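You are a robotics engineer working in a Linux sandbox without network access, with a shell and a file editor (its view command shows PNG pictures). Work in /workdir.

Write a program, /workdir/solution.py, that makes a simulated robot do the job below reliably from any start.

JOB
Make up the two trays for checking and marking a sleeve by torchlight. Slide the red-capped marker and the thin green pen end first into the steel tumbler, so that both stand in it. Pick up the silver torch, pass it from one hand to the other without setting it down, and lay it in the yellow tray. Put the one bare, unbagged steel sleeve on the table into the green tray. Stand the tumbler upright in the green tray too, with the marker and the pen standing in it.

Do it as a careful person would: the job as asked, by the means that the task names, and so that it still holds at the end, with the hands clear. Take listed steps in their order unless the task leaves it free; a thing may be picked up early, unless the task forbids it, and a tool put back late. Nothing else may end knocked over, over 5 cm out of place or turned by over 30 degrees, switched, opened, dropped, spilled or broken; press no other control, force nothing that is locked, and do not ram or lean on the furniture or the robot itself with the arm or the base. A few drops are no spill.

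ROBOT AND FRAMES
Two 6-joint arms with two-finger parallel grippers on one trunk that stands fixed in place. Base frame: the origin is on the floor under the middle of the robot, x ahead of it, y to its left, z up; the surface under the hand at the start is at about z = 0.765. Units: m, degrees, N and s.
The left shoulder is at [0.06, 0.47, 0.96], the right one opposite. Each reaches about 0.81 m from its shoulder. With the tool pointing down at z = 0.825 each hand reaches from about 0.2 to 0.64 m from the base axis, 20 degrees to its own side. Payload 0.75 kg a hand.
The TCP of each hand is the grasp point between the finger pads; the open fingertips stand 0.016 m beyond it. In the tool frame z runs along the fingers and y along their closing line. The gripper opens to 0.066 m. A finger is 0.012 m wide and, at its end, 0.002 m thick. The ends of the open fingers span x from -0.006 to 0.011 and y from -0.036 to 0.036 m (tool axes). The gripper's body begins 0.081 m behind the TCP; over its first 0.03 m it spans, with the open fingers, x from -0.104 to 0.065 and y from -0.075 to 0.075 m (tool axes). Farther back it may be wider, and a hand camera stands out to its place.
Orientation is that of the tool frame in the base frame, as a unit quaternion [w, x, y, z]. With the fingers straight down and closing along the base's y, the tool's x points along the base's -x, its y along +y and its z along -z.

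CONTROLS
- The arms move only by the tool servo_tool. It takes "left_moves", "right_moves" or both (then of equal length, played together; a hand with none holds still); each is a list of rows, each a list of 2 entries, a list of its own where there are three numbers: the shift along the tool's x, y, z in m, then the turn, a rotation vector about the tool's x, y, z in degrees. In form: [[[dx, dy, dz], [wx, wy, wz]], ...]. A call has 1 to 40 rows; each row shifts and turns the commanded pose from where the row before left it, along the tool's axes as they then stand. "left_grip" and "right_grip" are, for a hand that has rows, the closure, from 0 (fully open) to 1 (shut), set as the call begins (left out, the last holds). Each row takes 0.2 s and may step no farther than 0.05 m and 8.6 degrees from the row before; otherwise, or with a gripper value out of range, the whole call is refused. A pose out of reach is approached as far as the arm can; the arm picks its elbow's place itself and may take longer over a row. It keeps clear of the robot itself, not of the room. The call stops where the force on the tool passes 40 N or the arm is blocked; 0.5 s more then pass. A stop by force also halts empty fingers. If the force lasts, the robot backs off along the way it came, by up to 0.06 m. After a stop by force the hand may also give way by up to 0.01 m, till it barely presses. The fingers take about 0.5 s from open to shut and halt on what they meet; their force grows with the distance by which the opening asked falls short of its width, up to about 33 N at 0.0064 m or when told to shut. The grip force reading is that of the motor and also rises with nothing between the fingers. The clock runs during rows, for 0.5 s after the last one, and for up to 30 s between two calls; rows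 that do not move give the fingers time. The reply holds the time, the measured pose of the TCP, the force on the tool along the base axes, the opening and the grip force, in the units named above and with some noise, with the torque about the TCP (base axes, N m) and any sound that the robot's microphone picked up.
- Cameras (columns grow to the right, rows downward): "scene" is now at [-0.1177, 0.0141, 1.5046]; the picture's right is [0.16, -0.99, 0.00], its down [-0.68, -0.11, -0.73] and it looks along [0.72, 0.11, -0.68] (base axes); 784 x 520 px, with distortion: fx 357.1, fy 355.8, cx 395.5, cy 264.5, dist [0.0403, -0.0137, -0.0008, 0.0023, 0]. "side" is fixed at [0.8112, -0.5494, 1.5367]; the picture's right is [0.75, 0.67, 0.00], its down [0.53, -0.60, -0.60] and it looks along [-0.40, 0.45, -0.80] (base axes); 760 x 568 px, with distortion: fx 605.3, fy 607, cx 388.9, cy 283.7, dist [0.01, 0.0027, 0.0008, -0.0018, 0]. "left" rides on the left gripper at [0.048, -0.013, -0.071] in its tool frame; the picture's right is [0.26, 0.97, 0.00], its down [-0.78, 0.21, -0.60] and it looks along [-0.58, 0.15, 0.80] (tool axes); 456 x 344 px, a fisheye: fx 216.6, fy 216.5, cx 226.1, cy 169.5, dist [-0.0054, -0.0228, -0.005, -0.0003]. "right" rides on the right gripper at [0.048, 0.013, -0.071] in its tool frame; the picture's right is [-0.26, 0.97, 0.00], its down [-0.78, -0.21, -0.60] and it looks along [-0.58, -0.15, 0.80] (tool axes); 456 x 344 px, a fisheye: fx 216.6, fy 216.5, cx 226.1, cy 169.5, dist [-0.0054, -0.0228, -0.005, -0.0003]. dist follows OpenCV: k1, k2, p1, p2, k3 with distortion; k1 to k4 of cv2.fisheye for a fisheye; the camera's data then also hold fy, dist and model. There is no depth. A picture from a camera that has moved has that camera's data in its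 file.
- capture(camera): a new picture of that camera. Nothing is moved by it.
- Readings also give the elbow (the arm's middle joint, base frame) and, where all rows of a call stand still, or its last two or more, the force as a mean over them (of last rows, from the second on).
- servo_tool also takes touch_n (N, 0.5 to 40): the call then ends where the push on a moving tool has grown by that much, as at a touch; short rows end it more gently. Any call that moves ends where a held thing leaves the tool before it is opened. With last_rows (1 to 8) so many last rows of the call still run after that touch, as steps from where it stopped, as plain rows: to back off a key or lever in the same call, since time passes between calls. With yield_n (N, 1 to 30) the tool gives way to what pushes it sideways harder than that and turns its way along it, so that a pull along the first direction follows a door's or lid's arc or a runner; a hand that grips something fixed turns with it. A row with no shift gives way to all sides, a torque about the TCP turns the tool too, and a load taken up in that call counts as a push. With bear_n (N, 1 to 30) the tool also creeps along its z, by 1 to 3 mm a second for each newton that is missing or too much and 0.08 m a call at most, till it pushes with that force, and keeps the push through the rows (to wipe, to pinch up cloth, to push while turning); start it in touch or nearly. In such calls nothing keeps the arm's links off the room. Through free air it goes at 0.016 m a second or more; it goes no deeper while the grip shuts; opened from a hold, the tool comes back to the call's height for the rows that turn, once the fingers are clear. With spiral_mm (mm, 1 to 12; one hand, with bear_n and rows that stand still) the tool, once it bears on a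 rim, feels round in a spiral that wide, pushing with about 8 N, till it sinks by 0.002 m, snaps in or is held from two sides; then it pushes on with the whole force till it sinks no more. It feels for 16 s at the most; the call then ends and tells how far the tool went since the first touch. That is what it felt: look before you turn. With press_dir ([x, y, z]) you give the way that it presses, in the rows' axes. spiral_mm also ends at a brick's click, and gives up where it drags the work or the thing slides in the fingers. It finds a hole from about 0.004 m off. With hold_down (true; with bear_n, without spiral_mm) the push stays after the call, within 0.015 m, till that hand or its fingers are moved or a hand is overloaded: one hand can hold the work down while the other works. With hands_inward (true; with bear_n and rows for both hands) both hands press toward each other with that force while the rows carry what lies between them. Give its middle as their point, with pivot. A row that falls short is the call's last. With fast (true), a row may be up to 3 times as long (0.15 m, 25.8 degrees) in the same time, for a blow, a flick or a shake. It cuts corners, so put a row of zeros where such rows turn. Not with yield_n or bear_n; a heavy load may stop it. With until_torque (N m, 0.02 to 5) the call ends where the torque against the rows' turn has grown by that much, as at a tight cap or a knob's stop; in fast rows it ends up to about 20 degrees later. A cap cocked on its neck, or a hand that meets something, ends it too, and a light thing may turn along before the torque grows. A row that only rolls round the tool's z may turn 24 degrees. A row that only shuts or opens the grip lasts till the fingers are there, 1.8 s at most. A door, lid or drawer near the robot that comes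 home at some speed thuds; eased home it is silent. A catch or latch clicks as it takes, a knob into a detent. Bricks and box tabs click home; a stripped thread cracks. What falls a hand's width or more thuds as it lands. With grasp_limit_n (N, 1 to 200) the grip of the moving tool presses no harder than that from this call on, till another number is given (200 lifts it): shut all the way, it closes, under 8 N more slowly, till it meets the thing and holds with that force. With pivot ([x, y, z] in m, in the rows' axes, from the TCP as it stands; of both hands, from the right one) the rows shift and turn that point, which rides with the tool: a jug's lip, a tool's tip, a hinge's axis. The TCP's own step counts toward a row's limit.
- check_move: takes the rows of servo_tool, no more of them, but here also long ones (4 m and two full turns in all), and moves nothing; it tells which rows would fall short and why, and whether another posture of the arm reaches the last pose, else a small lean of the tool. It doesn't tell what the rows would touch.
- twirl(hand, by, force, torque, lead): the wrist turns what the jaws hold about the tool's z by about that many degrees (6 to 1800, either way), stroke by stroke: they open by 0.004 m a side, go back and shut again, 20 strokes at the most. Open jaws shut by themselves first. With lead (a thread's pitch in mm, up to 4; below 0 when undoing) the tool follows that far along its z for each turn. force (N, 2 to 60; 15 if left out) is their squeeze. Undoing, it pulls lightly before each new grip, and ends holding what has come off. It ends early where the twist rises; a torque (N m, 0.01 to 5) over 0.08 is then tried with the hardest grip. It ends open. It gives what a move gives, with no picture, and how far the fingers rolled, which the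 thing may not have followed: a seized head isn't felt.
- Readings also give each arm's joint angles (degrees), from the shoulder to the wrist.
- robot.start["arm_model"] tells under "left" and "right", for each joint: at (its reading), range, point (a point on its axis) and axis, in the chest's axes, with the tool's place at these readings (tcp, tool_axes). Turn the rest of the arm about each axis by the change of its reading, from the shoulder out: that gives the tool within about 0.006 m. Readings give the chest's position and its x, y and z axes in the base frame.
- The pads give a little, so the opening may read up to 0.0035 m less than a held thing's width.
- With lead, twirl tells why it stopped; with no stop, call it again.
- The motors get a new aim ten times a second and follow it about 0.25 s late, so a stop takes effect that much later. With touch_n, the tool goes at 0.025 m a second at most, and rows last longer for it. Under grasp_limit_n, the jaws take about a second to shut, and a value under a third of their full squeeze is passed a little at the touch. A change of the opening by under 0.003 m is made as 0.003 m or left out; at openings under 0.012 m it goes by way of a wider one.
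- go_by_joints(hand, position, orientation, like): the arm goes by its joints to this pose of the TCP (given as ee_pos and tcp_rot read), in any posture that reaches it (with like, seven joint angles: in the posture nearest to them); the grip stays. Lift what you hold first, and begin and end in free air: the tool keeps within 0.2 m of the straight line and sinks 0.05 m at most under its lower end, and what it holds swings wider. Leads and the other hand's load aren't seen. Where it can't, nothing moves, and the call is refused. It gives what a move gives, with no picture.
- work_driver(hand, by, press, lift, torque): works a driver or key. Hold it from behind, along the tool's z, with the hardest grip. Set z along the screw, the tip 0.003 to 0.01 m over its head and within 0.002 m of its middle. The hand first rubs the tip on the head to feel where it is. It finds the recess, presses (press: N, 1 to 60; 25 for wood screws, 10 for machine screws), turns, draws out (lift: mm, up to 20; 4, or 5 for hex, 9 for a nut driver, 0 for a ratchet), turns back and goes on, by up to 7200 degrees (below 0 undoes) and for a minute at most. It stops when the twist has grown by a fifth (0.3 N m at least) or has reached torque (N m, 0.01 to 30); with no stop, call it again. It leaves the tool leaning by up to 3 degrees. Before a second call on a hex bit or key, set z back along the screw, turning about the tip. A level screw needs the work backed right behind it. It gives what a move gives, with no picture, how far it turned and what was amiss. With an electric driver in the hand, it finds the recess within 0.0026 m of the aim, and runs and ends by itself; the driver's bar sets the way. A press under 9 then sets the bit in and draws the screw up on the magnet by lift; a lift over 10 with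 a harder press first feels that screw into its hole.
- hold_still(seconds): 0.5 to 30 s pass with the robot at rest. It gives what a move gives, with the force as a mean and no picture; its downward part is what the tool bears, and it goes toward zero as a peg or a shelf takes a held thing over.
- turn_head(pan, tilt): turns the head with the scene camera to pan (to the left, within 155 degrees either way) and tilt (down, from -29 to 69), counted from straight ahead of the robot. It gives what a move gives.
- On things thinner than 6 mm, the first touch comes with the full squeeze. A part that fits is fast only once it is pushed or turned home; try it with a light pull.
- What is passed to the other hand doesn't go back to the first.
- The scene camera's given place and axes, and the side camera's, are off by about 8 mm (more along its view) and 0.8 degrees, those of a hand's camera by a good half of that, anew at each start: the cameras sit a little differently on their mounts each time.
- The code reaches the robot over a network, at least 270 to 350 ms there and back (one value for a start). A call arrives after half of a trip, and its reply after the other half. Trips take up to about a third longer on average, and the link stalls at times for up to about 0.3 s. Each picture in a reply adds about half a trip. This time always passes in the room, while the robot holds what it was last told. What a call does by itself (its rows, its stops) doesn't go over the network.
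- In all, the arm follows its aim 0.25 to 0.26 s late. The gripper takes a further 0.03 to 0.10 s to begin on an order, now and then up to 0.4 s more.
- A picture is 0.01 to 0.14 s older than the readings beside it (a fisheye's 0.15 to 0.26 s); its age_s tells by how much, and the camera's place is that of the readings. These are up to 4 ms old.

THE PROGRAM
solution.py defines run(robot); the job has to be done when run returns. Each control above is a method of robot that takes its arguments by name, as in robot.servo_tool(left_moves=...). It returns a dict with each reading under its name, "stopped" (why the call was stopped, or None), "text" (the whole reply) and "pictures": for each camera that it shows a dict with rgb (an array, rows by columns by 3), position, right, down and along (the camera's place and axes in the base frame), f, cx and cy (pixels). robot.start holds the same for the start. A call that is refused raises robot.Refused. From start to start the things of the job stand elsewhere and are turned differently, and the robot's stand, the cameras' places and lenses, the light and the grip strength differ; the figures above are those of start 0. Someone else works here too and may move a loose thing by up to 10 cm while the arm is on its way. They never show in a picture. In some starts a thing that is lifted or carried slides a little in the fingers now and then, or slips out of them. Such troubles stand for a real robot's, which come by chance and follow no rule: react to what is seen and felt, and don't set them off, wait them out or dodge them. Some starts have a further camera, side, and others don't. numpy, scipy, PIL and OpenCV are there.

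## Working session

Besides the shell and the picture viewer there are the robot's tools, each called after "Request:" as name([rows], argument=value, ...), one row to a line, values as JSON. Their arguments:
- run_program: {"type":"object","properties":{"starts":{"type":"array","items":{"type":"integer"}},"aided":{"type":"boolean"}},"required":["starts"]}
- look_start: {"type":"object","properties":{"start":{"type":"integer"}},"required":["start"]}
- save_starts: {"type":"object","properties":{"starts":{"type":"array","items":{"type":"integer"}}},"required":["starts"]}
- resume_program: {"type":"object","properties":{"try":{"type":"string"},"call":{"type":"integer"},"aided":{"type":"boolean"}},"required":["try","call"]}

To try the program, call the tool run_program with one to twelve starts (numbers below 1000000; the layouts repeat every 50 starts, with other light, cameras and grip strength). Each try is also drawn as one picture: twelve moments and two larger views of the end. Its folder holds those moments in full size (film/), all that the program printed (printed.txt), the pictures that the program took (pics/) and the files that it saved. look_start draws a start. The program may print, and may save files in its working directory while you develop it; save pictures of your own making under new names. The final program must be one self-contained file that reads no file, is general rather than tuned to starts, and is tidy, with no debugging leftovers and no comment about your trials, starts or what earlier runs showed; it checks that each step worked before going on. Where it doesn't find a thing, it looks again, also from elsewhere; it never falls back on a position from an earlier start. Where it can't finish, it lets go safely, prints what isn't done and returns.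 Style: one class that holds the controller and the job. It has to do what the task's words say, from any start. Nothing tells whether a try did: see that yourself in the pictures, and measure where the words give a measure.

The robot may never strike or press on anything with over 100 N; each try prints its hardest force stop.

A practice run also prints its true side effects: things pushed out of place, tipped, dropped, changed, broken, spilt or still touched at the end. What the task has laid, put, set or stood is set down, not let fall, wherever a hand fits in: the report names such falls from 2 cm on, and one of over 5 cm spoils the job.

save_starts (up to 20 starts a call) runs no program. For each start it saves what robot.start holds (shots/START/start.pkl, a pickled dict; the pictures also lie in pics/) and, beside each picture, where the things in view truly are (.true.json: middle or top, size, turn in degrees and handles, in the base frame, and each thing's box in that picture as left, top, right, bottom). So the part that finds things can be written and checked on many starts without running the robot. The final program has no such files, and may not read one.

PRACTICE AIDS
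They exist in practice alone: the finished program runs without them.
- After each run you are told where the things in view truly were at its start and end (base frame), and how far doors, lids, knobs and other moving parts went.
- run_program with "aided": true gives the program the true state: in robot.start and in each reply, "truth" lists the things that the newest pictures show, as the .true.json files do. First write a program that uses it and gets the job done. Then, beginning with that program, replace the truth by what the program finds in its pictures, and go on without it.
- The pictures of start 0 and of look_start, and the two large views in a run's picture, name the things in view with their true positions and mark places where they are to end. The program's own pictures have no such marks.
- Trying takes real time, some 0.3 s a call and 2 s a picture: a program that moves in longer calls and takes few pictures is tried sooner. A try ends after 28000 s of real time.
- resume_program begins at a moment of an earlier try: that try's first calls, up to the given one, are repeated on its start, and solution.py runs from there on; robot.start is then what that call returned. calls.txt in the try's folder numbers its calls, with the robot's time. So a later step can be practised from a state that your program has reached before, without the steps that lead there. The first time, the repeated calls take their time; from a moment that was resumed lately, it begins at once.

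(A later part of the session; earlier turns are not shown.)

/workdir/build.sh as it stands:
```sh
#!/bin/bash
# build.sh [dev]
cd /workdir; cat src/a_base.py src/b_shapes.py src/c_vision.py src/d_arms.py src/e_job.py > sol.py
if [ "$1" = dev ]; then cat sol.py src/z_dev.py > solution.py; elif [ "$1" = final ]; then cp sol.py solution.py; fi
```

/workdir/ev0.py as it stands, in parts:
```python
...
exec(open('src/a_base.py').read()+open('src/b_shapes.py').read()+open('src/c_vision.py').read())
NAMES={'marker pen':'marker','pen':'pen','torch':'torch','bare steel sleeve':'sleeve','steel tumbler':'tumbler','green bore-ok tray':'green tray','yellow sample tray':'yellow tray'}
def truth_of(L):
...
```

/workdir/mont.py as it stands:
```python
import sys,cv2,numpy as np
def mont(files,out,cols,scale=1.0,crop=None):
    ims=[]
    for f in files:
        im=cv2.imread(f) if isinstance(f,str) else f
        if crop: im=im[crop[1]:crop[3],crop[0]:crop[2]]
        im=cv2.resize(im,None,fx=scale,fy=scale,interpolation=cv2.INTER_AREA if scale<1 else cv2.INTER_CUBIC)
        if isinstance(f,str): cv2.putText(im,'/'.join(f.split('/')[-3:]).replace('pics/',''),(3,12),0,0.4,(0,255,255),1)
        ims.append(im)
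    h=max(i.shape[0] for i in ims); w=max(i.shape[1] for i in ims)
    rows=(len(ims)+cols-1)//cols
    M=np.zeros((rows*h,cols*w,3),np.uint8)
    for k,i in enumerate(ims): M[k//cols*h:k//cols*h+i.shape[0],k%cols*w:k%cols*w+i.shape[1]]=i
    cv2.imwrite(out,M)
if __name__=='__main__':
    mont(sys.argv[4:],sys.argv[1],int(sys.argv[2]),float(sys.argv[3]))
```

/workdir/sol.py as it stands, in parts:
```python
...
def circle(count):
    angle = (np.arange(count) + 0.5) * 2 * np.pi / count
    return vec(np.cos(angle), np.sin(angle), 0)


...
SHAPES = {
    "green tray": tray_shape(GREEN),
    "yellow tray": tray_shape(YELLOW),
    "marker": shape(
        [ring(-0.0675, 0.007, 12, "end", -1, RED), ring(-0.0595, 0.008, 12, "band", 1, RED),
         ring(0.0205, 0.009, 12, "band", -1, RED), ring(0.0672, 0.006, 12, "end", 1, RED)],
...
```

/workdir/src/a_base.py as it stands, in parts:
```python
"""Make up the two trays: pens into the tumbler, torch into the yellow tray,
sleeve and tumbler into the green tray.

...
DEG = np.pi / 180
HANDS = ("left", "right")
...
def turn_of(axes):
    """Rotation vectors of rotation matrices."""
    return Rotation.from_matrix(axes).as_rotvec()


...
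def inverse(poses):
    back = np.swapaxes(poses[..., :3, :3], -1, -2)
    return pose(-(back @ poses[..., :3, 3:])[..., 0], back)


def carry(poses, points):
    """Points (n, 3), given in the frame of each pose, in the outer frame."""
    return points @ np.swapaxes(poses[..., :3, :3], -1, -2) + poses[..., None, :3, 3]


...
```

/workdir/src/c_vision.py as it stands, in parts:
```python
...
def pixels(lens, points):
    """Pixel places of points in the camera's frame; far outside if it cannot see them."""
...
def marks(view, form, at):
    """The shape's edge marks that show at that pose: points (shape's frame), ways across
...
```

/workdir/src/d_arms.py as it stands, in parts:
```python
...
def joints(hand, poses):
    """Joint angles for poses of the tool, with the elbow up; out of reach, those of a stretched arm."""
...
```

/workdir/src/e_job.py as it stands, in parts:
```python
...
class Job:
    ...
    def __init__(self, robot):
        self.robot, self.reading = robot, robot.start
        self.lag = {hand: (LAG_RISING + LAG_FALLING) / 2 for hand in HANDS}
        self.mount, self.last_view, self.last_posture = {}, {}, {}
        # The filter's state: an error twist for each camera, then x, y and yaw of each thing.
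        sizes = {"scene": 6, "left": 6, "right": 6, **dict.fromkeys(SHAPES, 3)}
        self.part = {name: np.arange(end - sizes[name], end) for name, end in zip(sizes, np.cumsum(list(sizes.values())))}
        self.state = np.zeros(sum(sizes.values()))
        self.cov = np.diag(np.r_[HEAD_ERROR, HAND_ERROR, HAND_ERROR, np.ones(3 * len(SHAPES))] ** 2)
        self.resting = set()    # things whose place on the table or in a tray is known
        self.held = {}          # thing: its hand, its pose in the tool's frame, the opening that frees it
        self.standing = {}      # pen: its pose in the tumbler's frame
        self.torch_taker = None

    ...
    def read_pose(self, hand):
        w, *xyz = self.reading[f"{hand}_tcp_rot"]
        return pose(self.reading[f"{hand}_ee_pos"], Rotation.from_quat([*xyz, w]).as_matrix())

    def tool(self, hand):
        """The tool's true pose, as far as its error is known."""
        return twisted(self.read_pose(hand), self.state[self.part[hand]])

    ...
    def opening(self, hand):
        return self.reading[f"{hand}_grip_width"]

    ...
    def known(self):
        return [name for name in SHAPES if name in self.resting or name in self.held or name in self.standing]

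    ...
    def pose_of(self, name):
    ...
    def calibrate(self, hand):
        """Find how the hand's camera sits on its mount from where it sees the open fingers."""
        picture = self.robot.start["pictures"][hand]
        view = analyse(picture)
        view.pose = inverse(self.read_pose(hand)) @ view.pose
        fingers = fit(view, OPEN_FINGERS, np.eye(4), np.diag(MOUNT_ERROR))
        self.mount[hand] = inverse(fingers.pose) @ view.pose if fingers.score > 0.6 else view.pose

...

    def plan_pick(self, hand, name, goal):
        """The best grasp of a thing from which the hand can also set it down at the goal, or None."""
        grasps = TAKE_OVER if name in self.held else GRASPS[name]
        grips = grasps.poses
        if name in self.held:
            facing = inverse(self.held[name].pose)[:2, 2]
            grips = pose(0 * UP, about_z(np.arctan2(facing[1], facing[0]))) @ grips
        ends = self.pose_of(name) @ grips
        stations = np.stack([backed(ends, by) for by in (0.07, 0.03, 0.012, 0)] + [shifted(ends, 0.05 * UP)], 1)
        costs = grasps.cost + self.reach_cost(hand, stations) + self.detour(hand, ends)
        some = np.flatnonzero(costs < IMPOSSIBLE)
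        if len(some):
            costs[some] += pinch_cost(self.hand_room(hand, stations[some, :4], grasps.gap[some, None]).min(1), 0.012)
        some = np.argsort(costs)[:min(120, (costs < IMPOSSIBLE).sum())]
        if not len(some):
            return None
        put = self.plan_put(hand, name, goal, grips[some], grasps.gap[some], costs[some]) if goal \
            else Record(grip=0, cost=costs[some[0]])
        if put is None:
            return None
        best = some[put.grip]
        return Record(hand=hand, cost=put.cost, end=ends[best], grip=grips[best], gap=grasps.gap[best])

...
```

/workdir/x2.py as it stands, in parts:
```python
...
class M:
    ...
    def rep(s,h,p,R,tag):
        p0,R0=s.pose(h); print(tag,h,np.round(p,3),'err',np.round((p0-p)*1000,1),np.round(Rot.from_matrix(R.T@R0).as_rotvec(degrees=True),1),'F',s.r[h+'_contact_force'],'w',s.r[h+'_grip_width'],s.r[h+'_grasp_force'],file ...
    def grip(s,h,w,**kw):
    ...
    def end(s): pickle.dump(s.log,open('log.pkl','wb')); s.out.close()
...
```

```bash
cd /workdir; wc -l src/*; cat > src/z_dev.py <<'E'


# ================= development tail
import pickle, time, traceback
STAGE = "survey"
NAMES={'marker pen':'marker','pen':'pen','torch':'torch','bare steel sleeve':'sleeve','steel tumbler':'tumbler','green bore-ok tray':'green tray','yellow sample tray':'yellow tray'}
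_fit=fit; FITS=[]
def fit(view,form,at,spread,partial=False):
    f=_fit(view,form,at,spread,partial); FITS.append((form,at,f)); return f
def r1(v,k=1): return np.round(np.asarray(v,float),k).tolist()
class Spy:
    def __init__(s,robot): s._r=robot; s.n=0; s.truth={}; s.start=robot.start; s.Refused=robot.Refused
    def __getattr__(s,k):
        f=getattr(s._r,k)
        def g(**kw):
            s.n+=1; r=f(**kw)
            if k=='capture': s.truth={NAMES[t['name']]:t for t in r.get('truth') or [] if t['name'] in NAMES and 'centre' in t}
            return r
        return g
class Dev(Job):
    def __init__(s,robot):
        s.out=open('log.txt','w'); s.rec=[]; s.t0=time.time(); super().__init__(Spy(robot))
    def log(s,*a): print(f'[{s.robot.n}]',*a,file=s.out,flush=True)
    def rep(s,tag,hand,goal):
        t=s.tool(hand); s.log(tag,hand,r1(goal[:3,3],3),'err',r1((t-goal)[:3,3]*1000),r1(turn_of(t[:3,:3]@goal[:3,:3].T)/DEG),'q',r1(joints(hand,s.read_pose(hand))/DEG,0),'F',s.reading[hand+'_contact_force'],'w',s.opening(hand),s.reading[hand+'_grasp_force'])
    def slide(s,hand,goal,*a,**k):
        try: super().slide(hand,goal,*a,**k)
        finally: s.rep('slide',hand,goal)
    def travel(s,hand,goal,*a,**k):
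        try: super().travel(hand,goal,*a,**k)
        finally: s.rep('travel',hand,goal)
    def set_grip(s,hand,gap):
        super().set_grip(hand,gap); s.log('grip',hand,round(gap,3),'->',s.opening(hand),s.reading[hand+'_grasp_force'])
    def command(s,hand,rows,gap=None):
        try: super().command(hand,rows,gap)
        except Setback as e: s.log('STOP',e); raise
    def plan_pick(s,hand,name,goal):
        p=super().plan_pick(hand,name,goal); s.log('plan_pick',hand,name,goal,p and (round(p.cost,2),'gap',p.gap,'z',r1(p.end[:3,2],2))); return p
    def recover(s):
        s.log('RECOVER',traceback.format_exc().strip().split('\n')[-1]); super().recover()
    def take_view(s,camera):
        s.v=super().take_view(camera); return s.v
    def look(s,camera,wanted=None):
        before=pickle.dumps({k:getattr(s,k) for k in('reading','state','cov','resting','held','standing','mount','last_posture','torch_taker') if k!='reading' or 'pictures' not in s.reading or not s.reading['pictures']})
        del FITS[:]; seen=super().look(camera,wanted); v=s.v; T=s.robot.truth
        s.rec.append(dict(n=s.robot.n,camera=camera,wanted=wanted,before=before,pic={k:x for k,x in v.lens.items() if k!='rgb'},truth=T,seen=seen,tool={h:s.tool(h) for h in HANDS},at={n:s.pose_of(n) for n in s.known()},pose=v.pose))
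        e=s.state[s.part[camera]]; s.log('LOOK',camera,wanted,'d',r1(e[:3]*1000),'e',r1(e[3:]/DEG))
        im=cv2.resize(v.lens['rgb'][...,::-1],None,fx=2,fy=2,interpolation=cv2.INTER_CUBIC); m=cv2.resize(v.clear,None,fx=2,fy=2,interpolation=cv2.INTER_NEAREST)==0; im[m,0]=im[m,0]//2+50
        for n in SHAPES:
            F=[f for form,at,f in FITS if form is SHAPES[n]]
            if not F: continue
            txt=''
            if n in s.known():
                at=s.pose_of(n); c=carry(at,np.array([[0,0,SHAPES[n].walls[[0,-1],0].mean()]]))[0]
                if n in T: txt=f"est-true {r1((c-T[n]['centre'])*1000)} tilt {T[n].get('tilt')}"
                if n in s.held: h=s.held[n].pose; txt+=f' held {r1(h[:3,3]*1000)} axis {r1(h[:3,2],3)}'
                P=marks(v,SHAPES[n],at)[0]
                for u in pixels(v.lens,carry(inverse(v.pose)@at,P)): cv2.circle(im,tuple((((u+.5)*2-.5)*8).round().astype(int).tolist()),8,(255,0,255) if n in seen else (0,255,255),-1,cv2.LINE_AA,3)
            s.log('    ',n,'ok' if n in seen else 'MISS',[(round(float(f.score),2),round(float(f.share),2),round(float(f.strain),1)) for f in (F if len(F)<3 else F[:1]+sorted(F[1:-1],key=lambda f:-f.score)[:2]+F[-1:])],txt)
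        cv2.imwrite(f'o{s.robot.n:03d}_{camera}.jpg',im)
        return seen
    def locate(s,names):
        super().locate(names)
        if STAGE=='survey': raise SystemExit
    def deliver(s,name):
        s.log('=====',name); super().deliver(name)
        if STAGE==name: raise SystemExit
def run(robot):
    j=Dev(robot)
    try: j.run()
    except SystemExit: pass
    except Exception: j.log(traceback.format_exc()); print(traceback.format_exc()[-700:])
    pickle.dump(j.rec,open('rec.pkl','wb')); j.log('time',j.reading['time_s'],time.time()-j.t0)
E
./build.sh dev
```

```text
   87 src/a_base.py
  172 src/b_shapes.py
  202 src/c_vision.py
  167 src/d_arms.py
  677 src/e_job.py
 1305 total
```

Request:
run_program(starts=[0,39], aided=true)

```text
start 0: the program ran to its end; ended at 12 s after 4 calls; force stops 0; side effects: none; picture: runs/007_start0/film.png
truly, at the start (base frame, m): marker pen middle [0.386, -0.253, 0.774], turned 135.0 degrees; tumbler top [0.651, -0.092, 0.769], turned -68.0 degrees; pen middle [0.391, -0.148, 0.77], turned 0.0 degrees; torch middle [0.396, 0.131, 0.787], turned 70.0 degrees; yellow sample tray top [0.565, -0.316, 0.767], turned -79.0 degrees; bare steel sleeve middle [0.411, -0.067, 0.782], turned -111.0 degrees; green bore-ok tray top [0.56, 0.12, 0.767], turned 90.0 degrees; steel tumbler middle [0.651, -0.092, 0.814], turned -68.0 degrees; green bore-ok tray middle [0.56, 0.12, 0.782], turned 90.0 degrees; yellow sample tray middle [0.565, -0.316, 0.782], turned -79.0 degrees
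truly, at the end (base frame, m): marker pen middle [0.386, -0.253, 0.774], turned 135.0 degrees; tumbler top [0.651, -0.092, 0.769], turned -68.0 degrees; pen middle [0.391, -0.148, 0.77], turned 0.0 degrees; torch middle [0.396, 0.131, 0.787], turned 70.0 degrees; yellow sample tray top [0.565, -0.316, 0.767], turned -79.0 degrees; bare steel sleeve middle [0.411, -0.067, 0.782], turned -111.0 degrees; green bore-ok tray top [0.56, 0.12, 0.767], turned 90.0 degrees; steel tumbler middle [0.651, -0.092, 0.814], turned -68.0 degrees; lid middle [0.5, -0.82, 1.013], turned 90.0 degrees; yellow sample tray middle [0.565, -0.316, 0.782], turned -79.0 degrees

start 39: the program ran to its end; ended at 8 s after 4 calls; force stops 0; side effects: none; picture: runs/007_start39/film.png
truly, at the start (base frame, m): marker pen middle [0.45, -0.047, 0.774], turned -96.0 degrees; tumbler top [0.626, 0.213, 0.769], turned -57.0 degrees; pen middle [0.313, 0.162, 0.77], turned -85.0 degrees; torch middle [0.463, 0.43, 0.787], turned -90.0 degrees; yellow sample tray top [0.57, 0.0, 0.767], turned 90.0 degrees; bare steel sleeve middle [0.438, 0.213, 0.782], turned 36.0 degrees; green bore-ok tray top [0.56, 0.42, 0.767], turned 90.0 degrees; steel tumbler middle [0.626, 0.213, 0.814], turned -57.0 degrees; lid middle [0.5, -0.52, 1.013], turned 90.0 degrees; green water bottle middle [0.5, -0.52, 0.891], turned 90.0 degrees; black bore gauge peg middle [0.58, -0.755, 0.794], turned 90.0 degrees; green bore-ok tray middle [0.56, 0.42, 0.782], turned 90.0 degrees
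truly, at the end (base frame, m): marker pen middle [0.45, -0.047, 0.774], turned -96.0 degrees; tumbler top [0.626, 0.213, 0.769], turned -57.0 degrees; pen middle [0.313, 0.162, 0.77], turned -85.0 degrees; torch middle [0.463, 0.43, 0.787], turned -90.0 degrees; yellow sample tray top [0.57, 0.0, 0.767], turned 90.0 degrees; bare steel sleeve middle [0.438, 0.213, 0.782], turned 36.0 degrees; green bore-ok tray top [0.56, 0.42, 0.767], turned 90.0 degrees; steel tumbler middle [0.626, 0.213, 0.814], turned -57.0 degrees; lid middle [0.5, -0.52, 1.013], turned 90.0 degrees; green water bottle middle [0.5, -0.52, 0.891], turned 90.0 degrees; green bore-ok tray middle [0.56, 0.42, 0.782], turned 90.0 degrees
```

```bash
cd /workdir; ls runs/007_start0; cat runs/007_start0/log.txt runs/007_start39/log.txt; python3 mont.py v/a.png 1 1 runs/007_start*/o*.jpg
```

```text
calls.txt
film
film.png
log.txt
o004_scene.jpg
pics
printed.txt
rec.pkl
solution.py
[4] LOOK scene None d [-1.6, -0.9, 1.3] e [0.1, -1.2, 0.1]
[4]      green tray ok [(0.83, 1.0, 1.8), (0.82, 1.0, 2.9), (0.82, 1.0, 3.8), (0.87, 1.0, 2.1)] 
[4]      yellow tray ok [(0.83, 1.0, 1.2), (0.83, 1.0, 3.7), (0.83, 1.0, 2.4), (0.84, 1.0, 1.1)] est-true [6.7, -7.7, 0.5] tilt 0
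[4]      marker ok [(0.65, 1.0, 0.6), (0.36, 1.0, 0.8), (0.35, 0.83, 1.4), (0.69, 1.0, 0.8)] est-true [3.7, -5.9, 0.0] tilt 0
[4]      tumbler ok [(0.63, 1.0, 0.6), (0.63, 1.0, 2.6), (0.46, 1.0, 0.3), (0.63, 1.0, 0.4)] est-true [3.7, -5.2, -0.5] tilt 0
[4]      torch ok [(0.41, 0.65, 0.8), (0.4, 0.71, 1.9), (0.39, 0.66, 1.1), (0.4, 0.7, 0.8)] est-true [251.8, 553.2, -3.3] tilt 0
[4]      sleeve ok [(0.43, 1.0, 1.1), (0.63, 1.0, 0.1), (0.44, 1.0, 0.8), (0.44, 1.0, 1.9)] est-true [-33.7, -4.0, 0.5] tilt 0
[4]      pen ok [(0.58, 1.0, 0.4), (0.35, 1.0, 0.5), (0.34, 1.0, 0.8), (0.6, 1.0, 0.0)] est-true [4.2, -3.0, 0.0] tilt 0
[4] time 11.1 49.128124713897705
[4] LOOK scene None d [0.7, -0.0, 3.7] e [-0.2, -0.5, -0.0]
[4]      green tray ok [(0.81, 1.0, 1.3), (0.81, 1.0, 3.1), (0.81, 1.0, 3.3), (0.83, 1.0, 1.1)] est-true [14.9, 12.1, 0.5] tilt 0
[4]      yellow tray ok [(0.81, 1.0, 1.1), (0.81, 1.0, 2.5), (0.81, 1.0, 3.8), (0.82, 1.0, 0.6)] 
[4]      marker ok [(0.75, 1.0, 0.4), (0.76, 1.0, 3.3), (0.25, 1.0, 0.5), (0.77, 1.0, 0.5)] est-true [12.8, 4.4, 0.0] tilt 0
[4]      tumbler ok [(0.69, 1.0, 0.7), (0.71, 1.0, 2.2), (0.46, 1.0, 0.7), (0.71, 1.0, 0.6)] est-true [8.7, 7.1, -0.5] tilt 0
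[4]      torch ok [(0.49, 0.54, 0.7), (0.48, 0.42, 0.6), (0.47, 0.68, 0.5), (0.46, 0.7, 0.8)] est-true [24.5, -421.2, -3.3] tilt 0
[4]      sleeve ok [(0.45, 1.0, 1.0), (0.57, 1.0, 0.3), (0.56, 1.0, 2.8), (0.46, 1.0, 2.0)] est-true [-27.2, -6.9, 0.5] tilt 0
[4]      pen ok [(0.33, 1.0, 0.8), (0.47, 1.0, 0.6), (0.32, 1.0, 0.2), (0.47, 1.0, 0.2)] est-true [9.2, 6.2, 0.0] tilt 0
[4] time 7.8 43.442328214645386
```

View /workdir/v/a.png

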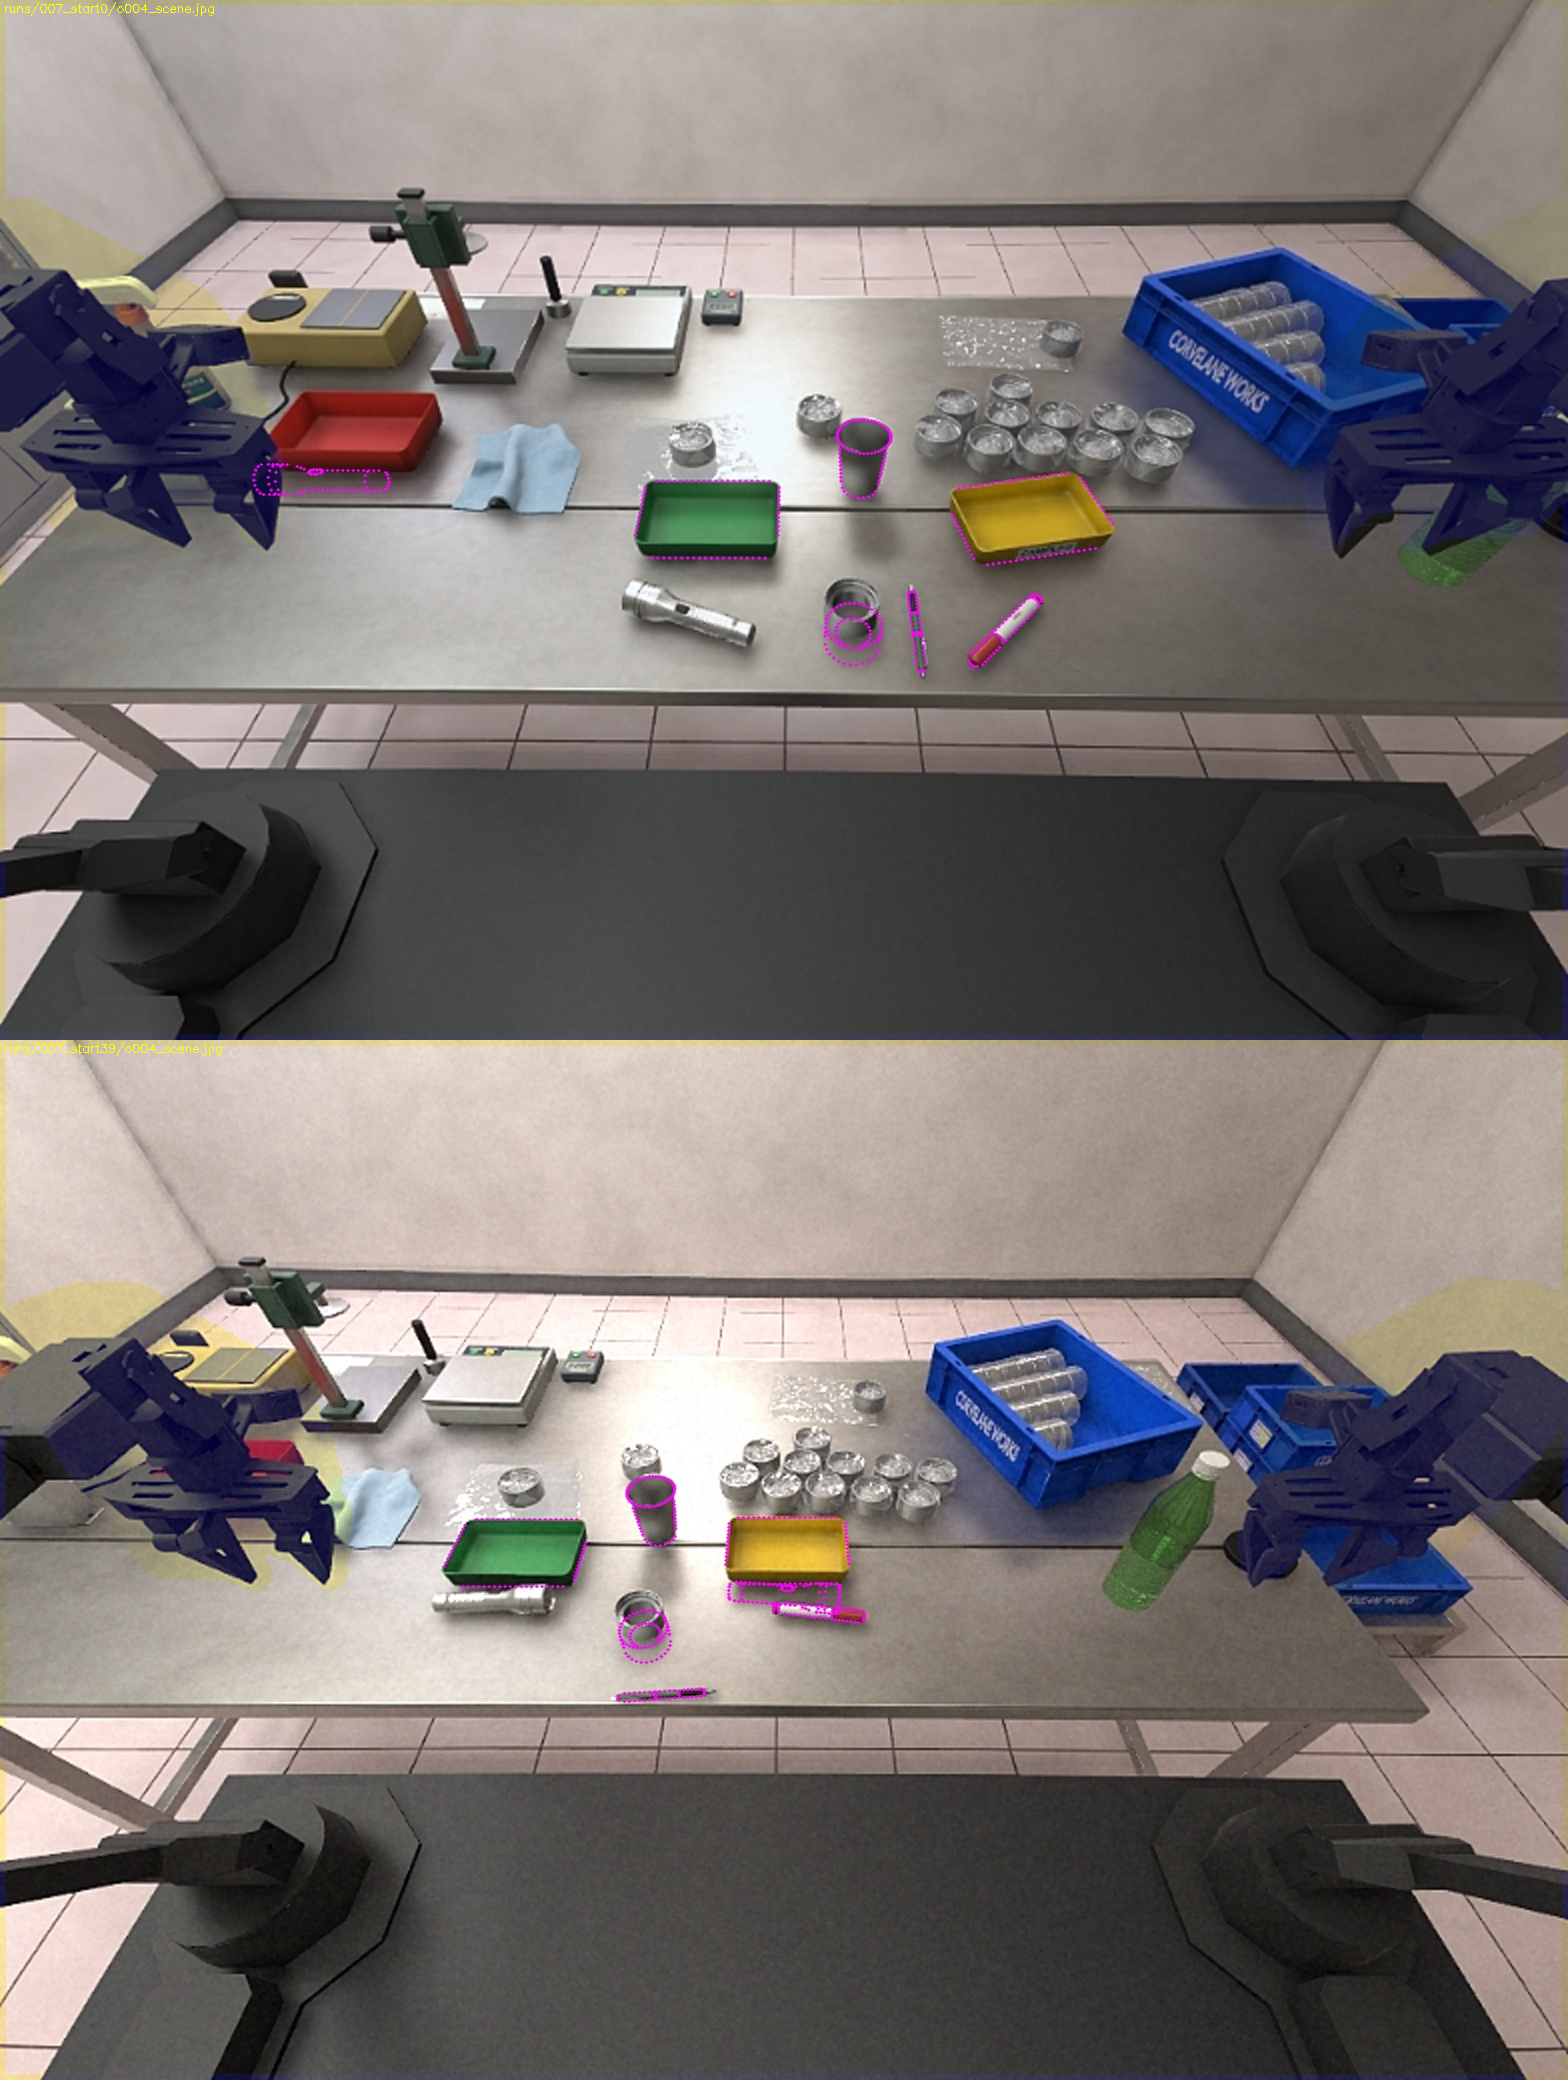

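```bash
cd /workdir; python3 - <<'E'
s=open('src/z_dev.py').read()
s=s.replace('''        super().locate(names)
''','''        if STAGE=='snap':
            s.reading=s.robot.turn_head(pan=0,tilt=48); s.robot.capture(camera='scene'); raise SystemExit
        super().locate(names)
''').replace('STAGE = "survey"','STAGE = "snap"')
open('src/z_dev.py','w').write(s)
E
./build.sh dev; cat runs/007_start0/pics/004_scene.json; ls runs/007_start0/pics
```

```text
000_left.json
000_left.png
000_right.json
000_right.png
000_scene.json
000_scene.png
000_side.json
000_side.png
006_scene.json
006_scene.pngcat: runs/007_start0/pics/004_scene.json: No such file or directory
```

Request:
run_program(starts=[51,52,53,54,55,56,57,58,59,60,61,62], aided=true)

```text
start 51: the program ran to its end; ended at 12 s after 4 calls; force stops 0; side effects: none; picture: runs/008_start51/film.png
truly, at the start (base frame, m): marker pen middle [0.42, -0.16, 0.774], turned 90.0 degrees; tumbler top [0.525, 0.048, 0.769], turned 100.0 degrees; pen middle [0.37, -0.201, 0.77], turned -96.0 degrees; torch middle [0.399, 0.194, 0.787], turned -145.0 degrees; yellow sample tray top [0.508, -0.17, 0.767], turned -89.0 degrees; bare steel sleeve middle [0.349, -0.014, 0.782], turned 165.0 degrees; green bore-ok tray top [0.56, 0.22, 0.767], turned 90.0 degrees; steel tumbler middle [0.525, 0.048, 0.814], turned 100.0 degrees; green bore-ok tray middle [0.56, 0.22, 0.782], turned 90.0 degrees; yellow sample tray middle [0.508, -0.17, 0.782], turned -89.0 degrees
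truly, at the end (base frame, m): marker pen middle [0.42, -0.16, 0.774], turned 90.0 degrees; tumbler top [0.525, 0.048, 0.769], turned 100.0 degrees; pen middle [0.37, -0.201, 0.77], turned -96.0 degrees; torch middle [0.399, 0.194, 0.787], turned -145.0 degrees; yellow sample tray top [0.508, -0.17, 0.767], turned -89.0 degrees; bare steel sleeve middle [0.349, -0.014, 0.782], turned 165.0 degrees; green bore-ok tray top [0.56, 0.22, 0.767], turned 90.0 degrees; steel tumbler middle [0.525, 0.048, 0.814], turned 100.0 degrees; green water bottle middle [0.5, -0.72, 0.891], turned 90.0 degrees

start 52: the program ran to its end; ended at 10 s after 4 calls; force stops 0; side effects: none; picture: runs/008_start52/film.png
truly, at the start (base frame, m): marker pen middle [0.495, -0.18, 0.774], turned 114.0 degrees; tumbler top [0.615, 0.119, 0.769], turned 83.0 degrees; pen middle [0.367, -0.057, 0.77], turned 105.0 degrees; torch middle [0.449, 0.232, 0.787], turned 155.0 degrees; yellow sample tray top [0.62, -0.15, 0.767], turned 90.0 degrees; bare steel sleeve middle [0.46, 0.036, 0.782], turned 99.0 degrees; green bore-ok tray top [0.61, 0.27, 0.767], turned 90.0 degrees; steel tumbler middle [0.615, 0.119, 0.814], turned 83.0 degrees; green bore-ok tray middle [0.61, 0.27, 0.782], turned 90.0 degrees; yellow sample tray middle [0.62, -0.15, 0.782], turned 90.0 degrees; bagged steel sleeve middle [0.765, 0.31, 0.785], turned 130.0 degrees
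truly, at the end (base frame, m): marker pen middle [0.495, -0.18, 0.774], turned 114.0 degrees; tumbler top [0.615, 0.119, 0.769], turned 83.0 degrees; pen middle [0.367, -0.057, 0.77], turned 105.0 degrees; torch middle [0.449, 0.232, 0.787], turned 155.0 degrees; yellow sample tray top [0.62, -0.15, 0.767], turned 90.0 degrees; bare steel sleeve middle [0.46, 0.036, 0.782], turned 99.0 degrees; green bore-ok tray top [0.61, 0.27, 0.767], turned 90.0 degrees; steel tumbler middle [0.615, 0.119, 0.814], turned 83.0 degrees; lid middle [0.55, -0.67, 1.013], turned 90.0 degrees; green water bottle middle [0.55, -0.67, 0.891], turned 90.0 degrees

start 53: the program ran to its end; ended at 11 s after 4 calls; force stops 0; side effects: none; picture: runs/008_start53/film.png
truly, at the start (base frame, m): marker pen middle [0.403, -0.273, 0.774], turned -81.0 degrees; tumbler top [0.598, -0.093, 0.769], turned 110.0 degrees; pen middle [0.343, -0.214, 0.77], turned 91.0 degrees; torch middle [0.373, 0.105, 0.787], turned -18.0 degrees; yellow sample tray top [0.525, -0.279, 0.767], turned 103.0 degrees; bare steel sleeve middle [0.38, -0.065, 0.782], turned 65.0 degrees; green bore-ok tray top [0.56, 0.12, 0.767], turned 90.0 degrees; steel tumbler middle [0.598, -0.093, 0.814], turned 110.0 degrees; yellow sample tray middle [0.525, -0.279, 0.782], turned 103.0 degrees; bagged steel sleeve middle [0.713, -0.289, 0.783], turned -172.0 degrees; bagged steel sleeve middle [0.713, -0.365, 0.783], turned 112.0 degrees; green bore-ok tray middle [0.56, 0.12, 0.782], turned 90.0 degrees; bagged steel sleeve middle [0.703, -0.445, 0.783], turned 34.0 degrees; bagged steel sleeve middle [0.74, -0.215, 0.783], turned -70.0 degrees; bagged steel sleeve middle [0.69, -0.525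, 0.783], turned 53.0 degrees; bagged steel sleeve middle [0.778, -0.326, 0.783], turned -93.0 degrees
truly, at the end (base frame, m): marker pen middle [0.403, -0.273, 0.774], turned -81.0 degrees; tumbler top [0.598, -0.093, 0.769], turned 110.0 degrees; pen middle [0.343, -0.214, 0.77], turned 91.0 degrees; torch middle [0.373, 0.105, 0.787], turned -18.0 degrees; yellow sample tray top [0.525, -0.279, 0.767], turned 103.0 degrees; bare steel sleeve middle [0.38, -0.065, 0.782], turned 65.0 degrees; green bore-ok tray top [0.56, 0.12, 0.767], turned 90.0 degrees; steel tumbler middle [0.598, -0.093, 0.814], turned 110.0 degrees; lid middle [0.5, -0.82, 1.013], turned 90.0 degrees; yellow sample tray middle [0.525, -0.279, 0.782], turned 103.0 degrees

start 54: the program ran to its end; ended at 11 s after 4 calls; force stops 0; side effects: none; picture: runs/008_start54/film.png
truly, at the start (base frame, m): marker pen middle [0.437, -0.162, 0.774], turned -58.0 degrees; tumbler top [0.557, 0.038, 0.769], turned -165.0 degrees; pen middle [0.405, -0.08, 0.77], turned 0.0 degrees; torch middle [0.376, 0.228, 0.787], turned 161.0 degrees; yellow sample tray top [0.57, -0.2, 0.767], turned 90.0 degrees; bare steel sleeve middle [0.377, 0.003, 0.782], turned -15.0 degrees; green bore-ok tray top [0.56, 0.22, 0.767], turned 90.0 degrees; steel tumbler middle [0.557, 0.038, 0.814], turned -165.0 degrees; green bore-ok tray middle [0.56, 0.22, 0.782], turned 90.0 degrees; yellow sample tray middle [0.57, -0.2, 0.782], turned 90.0 degrees
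truly, at the end (base frame, m): marker pen middle [0.437, -0.162, 0.774], turned -58.0 degrees; tumbler top [0.557, 0.038, 0.769], turned -165.0 degrees; pen middle [0.405, -0.08, 0.77], turned 0.0 degrees; torch middle [0.376, 0.228, 0.787], turned 161.0 degrees; yellow sample tray top [0.57, -0.2, 0.767], turned 90.0 degrees; bare steel sleeve middle [0.377, 0.003, 0.782], turned -15.0 degrees; green bore-ok tray top [0.56, 0.22, 0.767], turned 90.0 degrees; steel tumbler middle [0.557, 0.038, 0.814], turned -165.0 degrees; green water bottle middle [0.5, -0.72, 0.891], turned 90.0 degrees

start 55: the program ran to its end; ended at 11 s after 4 calls; force stops 0; side effects: none; picture: runs/008_start55/film.png
truly, at the start (base frame, m): marker pen middle [0.414, -0.118, 0.774], turned 84.0 degrees; tumbler top [0.611, 0.057, 0.769], turned -134.0 degrees; pen middle [0.35, -0.251, 0.77], turned -154.0 degrees; torch middle [0.41, 0.198, 0.787], turned -137.0 degrees; yellow sample tray top [0.516, -0.221, 0.767], turned 94.0 degrees; bare steel sleeve middle [0.498, 0.013, 0.782], turned 156.0 degrees; green bore-ok tray top [0.56, 0.22, 0.767], turned 90.0 degrees; steel tumbler middle [0.611, 0.057, 0.814], turned -134.0 degrees; green bore-ok tray middle [0.56, 0.22, 0.782], turned 90.0 degrees; yellow sample tray middle [0.516, -0.221, 0.782], turned 94.0 degrees; bagged steel sleeve middle [0.715, 0.26, 0.785], turned 130.0 degrees; milky bag middle [0.716, 0.278, 0.767]; milky bag middle [0.719, 0.268, 0.766]
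truly, at the end (base frame, m): marker pen middle [0.414, -0.118, 0.774], turned 84.0 degrees; tumbler top [0.611, 0.057, 0.769], turned -134.0 degrees; pen middle [0.35, -0.251, 0.77], turned -154.0 degrees; torch middle [0.41, 0.198, 0.787], turned -137.0 degrees; yellow sample tray top [0.516, -0.221, 0.767], turned 94.0 degrees; bare steel sleeve middle [0.498, 0.013, 0.782], turned 156.0 degrees; green bore-ok tray top [0.56, 0.22, 0.767], turned 90.0 degrees; steel tumbler middle [0.611, 0.057, 0.814], turned -134.0 degrees; lid middle [0.5, -0.72, 1.013], turned 90.0 degrees; green water bottle middle [0.5, -0.72, 0.891], turned 90.0 degrees

start 56: the program ran to its end; ended at 11 s after 4 calls; force stops 0; side effects: none; picture: runs/008_start56/film.png
truly, at the start (base frame, m): marker pen middle [0.422, -0.227, 0.774], turned -107.0 degrees; tumbler top [0.458, 0.015, 0.769], turned -36.0 degrees; pen middle [0.344, -0.136, 0.77], turned 75.0 degrees; torch middle [0.38, 0.17, 0.787], turned -66.0 degrees; yellow sample tray top [0.554, -0.175, 0.767], turned 74.0 degrees; bare steel sleeve middle [0.328, 0.028, 0.782], turned 94.0 degrees; green bore-ok tray top [0.559, 0.21, 0.767], turned 93.0 degrees; steel tumbler middle [0.458, 0.015, 0.814], turned -36.0 degrees; yellow sample tray middle [0.554, -0.175, 0.782], turned 74.0 degrees; green bore-ok tray middle [0.559, 0.21, 0.782], turned 93.0 degrees; bagged steel sleeve middle [0.714, -0.189, 0.783], turned -172.0 degrees; bagged steel sleeve middle [0.713, -0.265, 0.783], turned 112.0 degrees; bagged steel sleeve middle [0.703, -0.345, 0.783], turned 34.0 degrees; bagged steel sleeve middle [0.74, -0.115, 0.783], turned -70.0 degrees
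truly, at the end (base frame, m): marker pen middle [0.422, -0.227, 0.774], turned -107.0 degrees; tumbler top [0.458, 0.015, 0.769], turned -36.0 degrees; pen middle [0.344, -0.136, 0.77], turned 75.0 degrees; torch middle [0.38, 0.17, 0.787], turned -66.0 degrees; yellow sample tray top [0.554, -0.175, 0.767], turned 74.0 degrees; bare steel sleeve middle [0.328, 0.028, 0.782], turned 94.0 degrees; green bore-ok tray top [0.559, 0.21, 0.767], turned 93.0 degrees; steel tumbler middle [0.458, 0.015, 0.814], turned -36.0 degrees; lid middle [0.5, -0.72, 1.013], turned 90.0 degrees; green water bottle middle [0.5, -0.72, 0.891], turned 90.0 degrees

start 57: the program ran to its end; ended at 11 s after 4 calls; force stops 0; side effects: none; picture: runs/008_start57/film.png
truly, at the start (base frame, m): marker pen middle [0.457, -0.144, 0.774], turned 79.0 degrees; tumbler top [0.614, -0.056, 0.769], turned 175.0 degrees; pen middle [0.345, -0.157, 0.77], turned -131.0 degrees; torch middle [0.452, 0.195, 0.787], turned -98.0 degrees; yellow sample tray top [0.576, -0.209, 0.767], turned -92.0 degrees; bare steel sleeve middle [0.461, -0.01, 0.782], turned 39.0 degrees; green bore-ok tray top [0.56, 0.22, 0.767], turned 90.0 degrees; steel tumbler middle [0.614, -0.056, 0.814], turned 175.0 degrees; yellow sample tray middle [0.576, -0.209, 0.782], turned -92.0 degrees; green bore-ok tray middle [0.56, 0.22, 0.782], turned 90.0 degrees; bagged steel sleeve middle [0.714, -0.189, 0.783], turned -172.0 degrees; bagged steel sleeve middle [0.713, -0.265, 0.783], turned 112.0 degrees; bagged steel sleeve middle [0.703, -0.345, 0.783], turned 34.0 degrees; bagged steel sleeve middle [0.74, -0.115, 0.783], turned -70.0 degrees; bagged steel sleeve middle [0.69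, -0.425, 0.783], turned 53.0 degrees
truly, at the end (base frame, m): marker pen middle [0.457, -0.144, 0.774], turned 79.0 degrees; tumbler top [0.614, -0.056, 0.769], turned 175.0 degrees; pen middle [0.345, -0.157, 0.77], turned -131.0 degrees; torch middle [0.452, 0.195, 0.787], turned -98.0 degrees; yellow sample tray top [0.576, -0.209, 0.767], turned -92.0 degrees; bare steel sleeve middle [0.461, -0.01, 0.782], turned 39.0 degrees; green bore-ok tray top [0.56, 0.22, 0.767], turned 90.0 degrees; steel tumbler middle [0.614, -0.056, 0.814], turned 175.0 degrees; green water bottle middle [0.5, -0.72, 0.891], turned 90.0 degrees

start 58: the program ran to its end; ended at 11 s after 4 calls; force stops 0; side effects: none; picture: runs/008_start58/film.png
truly, at the start (base frame, m): marker pen middle [0.405, -0.249, 0.774], turned -91.0 degrees; tumbler top [0.519, 0.002, 0.769], turned -158.0 degrees; pen middle [0.387, -0.129, 0.77], turned -20.0 degrees; torch middle [0.364, 0.163, 0.787], turned 41.0 degrees; yellow sample tray top [0.521, -0.278, 0.767], turned -75.0 degrees; bare steel sleeve middle [0.364, -0.025, 0.782], turned 159.0 degrees; green bore-ok tray top [0.543, 0.162, 0.767], turned 91.0 degrees; steel tumbler middle [0.519, 0.002, 0.814], turned -158.0 degrees; yellow sample tray middle [0.521, -0.278, 0.782], turned -75.0 degrees; green bore-ok tray middle [0.543, 0.162, 0.782], turned 91.0 degrees; bagged steel sleeve middle [0.713, -0.239, 0.783], turned -172.0 degrees; bagged steel sleeve middle [0.713, -0.315, 0.783], turned 112.0 degrees; bagged steel sleeve middle [0.74, -0.165, 0.783], turned -70.0 degrees; bagged steel sleeve middle [0.703, -0.395, 0.783], turned 34.0 degrees
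truly, at the end (base frame, m): marker pen middle [0.405, -0.249, 0.774], turned -91.0 degrees; tumbler top [0.519, 0.002, 0.769], turned -158.0 degrees; pen middle [0.387, -0.129, 0.77], turned -20.0 degrees; torch middle [0.364, 0.163, 0.787], turned 41.0 degrees; yellow sample tray top [0.521, -0.278, 0.767], turned -75.0 degrees; bare steel sleeve middle [0.364, -0.025, 0.782], turned 159.0 degrees; green bore-ok tray top [0.543, 0.162, 0.767], turned 91.0 degrees; steel tumbler middle [0.519, 0.002, 0.814], turned -158.0 degrees; lid middle [0.5, -0.77, 1.013], turned 90.0 degrees; green water bottle middle [0.5, -0.77, 0.891], turned 90.0 degrees; yellow sample tray middle [0.521, -0.278, 0.782], turned -75.0 degrees

start 59: the program ran to its end; ended at 11 s after 4 calls; force stops 0; side effects: none; picture: runs/008_start59/film.png
truly, at the start (base frame, m): marker pen middle [0.459, -0.125, 0.774], turned -81.0 degrees; tumbler top [0.547, 0.084, 0.769], turned -100.0 degrees; pen middle [0.386, -0.213, 0.77], turned 77.0 degrees; torch middle [0.427, 0.227, 0.787], turned -137.0 degrees; yellow sample tray top [0.601, -0.132, 0.767], turned -176.0 degrees; bare steel sleeve middle [0.415, 0.064, 0.782], turned 125.0 degrees; green bore-ok tray top [0.581, 0.247, 0.767], turned -88.0 degrees; steel tumbler middle [0.547, 0.084, 0.814], turned -100.0 degrees; green bore-ok tray middle [0.581, 0.247, 0.782], turned -88.0 degrees
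truly, at the end (base frame, m): marker pen middle [0.459, -0.125, 0.774], turned -81.0 degrees; tumbler top [0.547, 0.084, 0.769], turned -100.0 degrees; pen middle [0.386, -0.213, 0.77], turned 77.0 degrees; torch middle [0.427, 0.227, 0.787], turned -137.0 degrees; yellow sample tray top [0.601, -0.132, 0.767], turned -176.0 degrees; bare steel sleeve middle [0.415, 0.064, 0.782], turned 125.0 degrees; green bore-ok tray top [0.581, 0.247, 0.767], turned -88.0 degrees; steel tumbler middle [0.547, 0.084, 0.814], turned -100.0 degrees; lid middle [0.55, -0.67, 1.013], turned 90.0 degrees; green water bottle middle [0.55, -0.67, 0.891], turned 90.0 degrees

start 60: the program ran to its end; ended at 12 s after 4 calls; force stops 0; side effects: none; picture: runs/008_start60/film.png
truly, at the start (base frame, m): marker pen middle [0.457, -0.187, 0.774], turned 71.0 degrees; tumbler top [0.521, 0.046, 0.769], turned 116.0 degrees; pen middle [0.385, -0.195, 0.77], turned -108.0 degrees; torch middle [0.362, 0.167, 0.787], turned -31.0 degrees; yellow sample tray top [0.57, -0.2, 0.767], turned 90.0 degrees; bare steel sleeve middle [0.442, -0.06, 0.782], turned 175.0 degrees; green bore-ok tray top [0.56, 0.22, 0.767], turned 90.0 degrees; steel tumbler middle [0.521, 0.046, 0.814], turned 116.0 degrees; green bore-ok tray middle [0.56, 0.22, 0.782], turned 90.0 degrees; yellow sample tray middle [0.57, -0.2, 0.782], turned 90.0 degrees
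truly, at the end (base frame, m): marker pen middle [0.457, -0.187, 0.774], turned 71.0 degrees; tumbler top [0.521, 0.046, 0.769], turned 116.0 degrees; pen middle [0.385, -0.195, 0.77], turned -108.0 degrees; torch middle [0.362, 0.167, 0.787], turned -31.0 degrees; yellow sample tray top [0.57, -0.2, 0.767], turned 90.0 degrees; bare steel sleeve middle [0.442, -0.06, 0.782], turned 175.0 degrees; green bore-ok tray top [0.56, 0.22, 0.767], turned 90.0 degrees; steel tumbler middle [0.521, 0.046, 0.814], turned 116.0 degrees; green water bottle middle [0.5, -0.72, 0.891], turned 90.0 degrees

start 61: the program ran to its end; ended at 11 s after 4 calls; force stops 0; side effects: none; picture: runs/008_start61/film.png
truly, at the start (base frame, m): marker pen middle [0.401, -0.237, 0.774], turned 95.0 degrees; tumbler top [0.545, 0.038, 0.769], turned -92.0 degrees; pen middle [0.355, -0.105, 0.77], turned 82.0 degrees; torch middle [0.363, 0.225, 0.787], turned -70.0 degrees; yellow sample tray top [0.547, -0.175, 0.767], turned 115.0 degrees; bare steel sleeve middle [0.382, 0.036, 0.782], turned 57.0 degrees; green bore-ok tray top [0.539, 0.238, 0.767], turned 79.0 degrees; steel tumbler middle [0.545, 0.038, 0.814], turned -92.0 degrees; green bore-ok tray middle [0.539, 0.238, 0.782], turned 79.0 degrees; yellow sample tray middle [0.547, -0.175, 0.782], turned 115.0 degrees
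truly, at the end (base frame, m): marker pen middle [0.401, -0.237, 0.774], turned 95.0 degrees; tumbler top [0.545, 0.038, 0.769], turned -92.0 degrees; pen middle [0.355, -0.105, 0.77], turned 82.0 degrees; torch middle [0.363, 0.225, 0.787], turned -70.0 degrees; yellow sample tray top [0.547, -0.175, 0.767], turned 115.0 degrees; bare steel sleeve middle [0.382, 0.036, 0.782], turned 57.0 degrees; green bore-ok tray top [0.539, 0.238, 0.767], turned 79.0 degrees; steel tumbler middle [0.545, 0.038, 0.814], turned -92.0 degrees; lid middle [0.5, -0.72, 1.013], turned 90.0 degrees; green water bottle middle [0.5, -0.72, 0.891], turned 90.0 degrees

start 62: the program ran to its end; ended at 11 s after 4 calls; force stops 0; side effects: none; picture: runs/008_start62/film.png
truly, at the start (base frame, m): marker pen middle [0.471, -0.173, 0.774], turned 85.0 degrees; tumbler top [0.613, 0.038, 0.769], turned 143.0 degrees; pen middle [0.392, -0.281, 0.77], turned -8.0 degrees; torch middle [0.429, 0.195, 0.787], turned 84.0 degrees; yellow sample tray top [0.57, -0.2, 0.767], turned 90.0 degrees; bare steel sleeve middle [0.364, -0.019, 0.782], turned -26.0 degrees; green bore-ok tray top [0.56, 0.22, 0.767], turned 90.0 degrees; steel tumbler middle [0.613, 0.038, 0.814], turned 143.0 degrees; yellow sample tray middle [0.57, -0.2, 0.782], turned 90.0 degrees; green bore-ok tray middle [0.56, 0.22, 0.782], turned 90.0 degrees
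truly, at the end (base frame, m): marker pen middle [0.471, -0.173, 0.774], turned 85.0 degrees; tumbler top [0.613, 0.038, 0.769], turned 143.0 degrees; pen middle [0.392, -0.281, 0.77], turned -8.0 degrees; torch middle [0.429, 0.195, 0.787], turned 84.0 degrees; yellow sample tray top [0.57, -0.2, 0.767], turned 90.0 degrees; bare steel sleeve middle [0.364, -0.019, 0.782], turned -26.0 degrees; green bore-ok tray top [0.56, 0.22, 0.767], turned 90.0 degrees; steel tumbler middle [0.613, 0.038, 0.814], turned 143.0 degrees; lid middle [0.5, -0.72, 1.013], turned 90.0 degrees; green water bottle middle [0.5, -0.72, 0.891], turned 90.0 degrees
```

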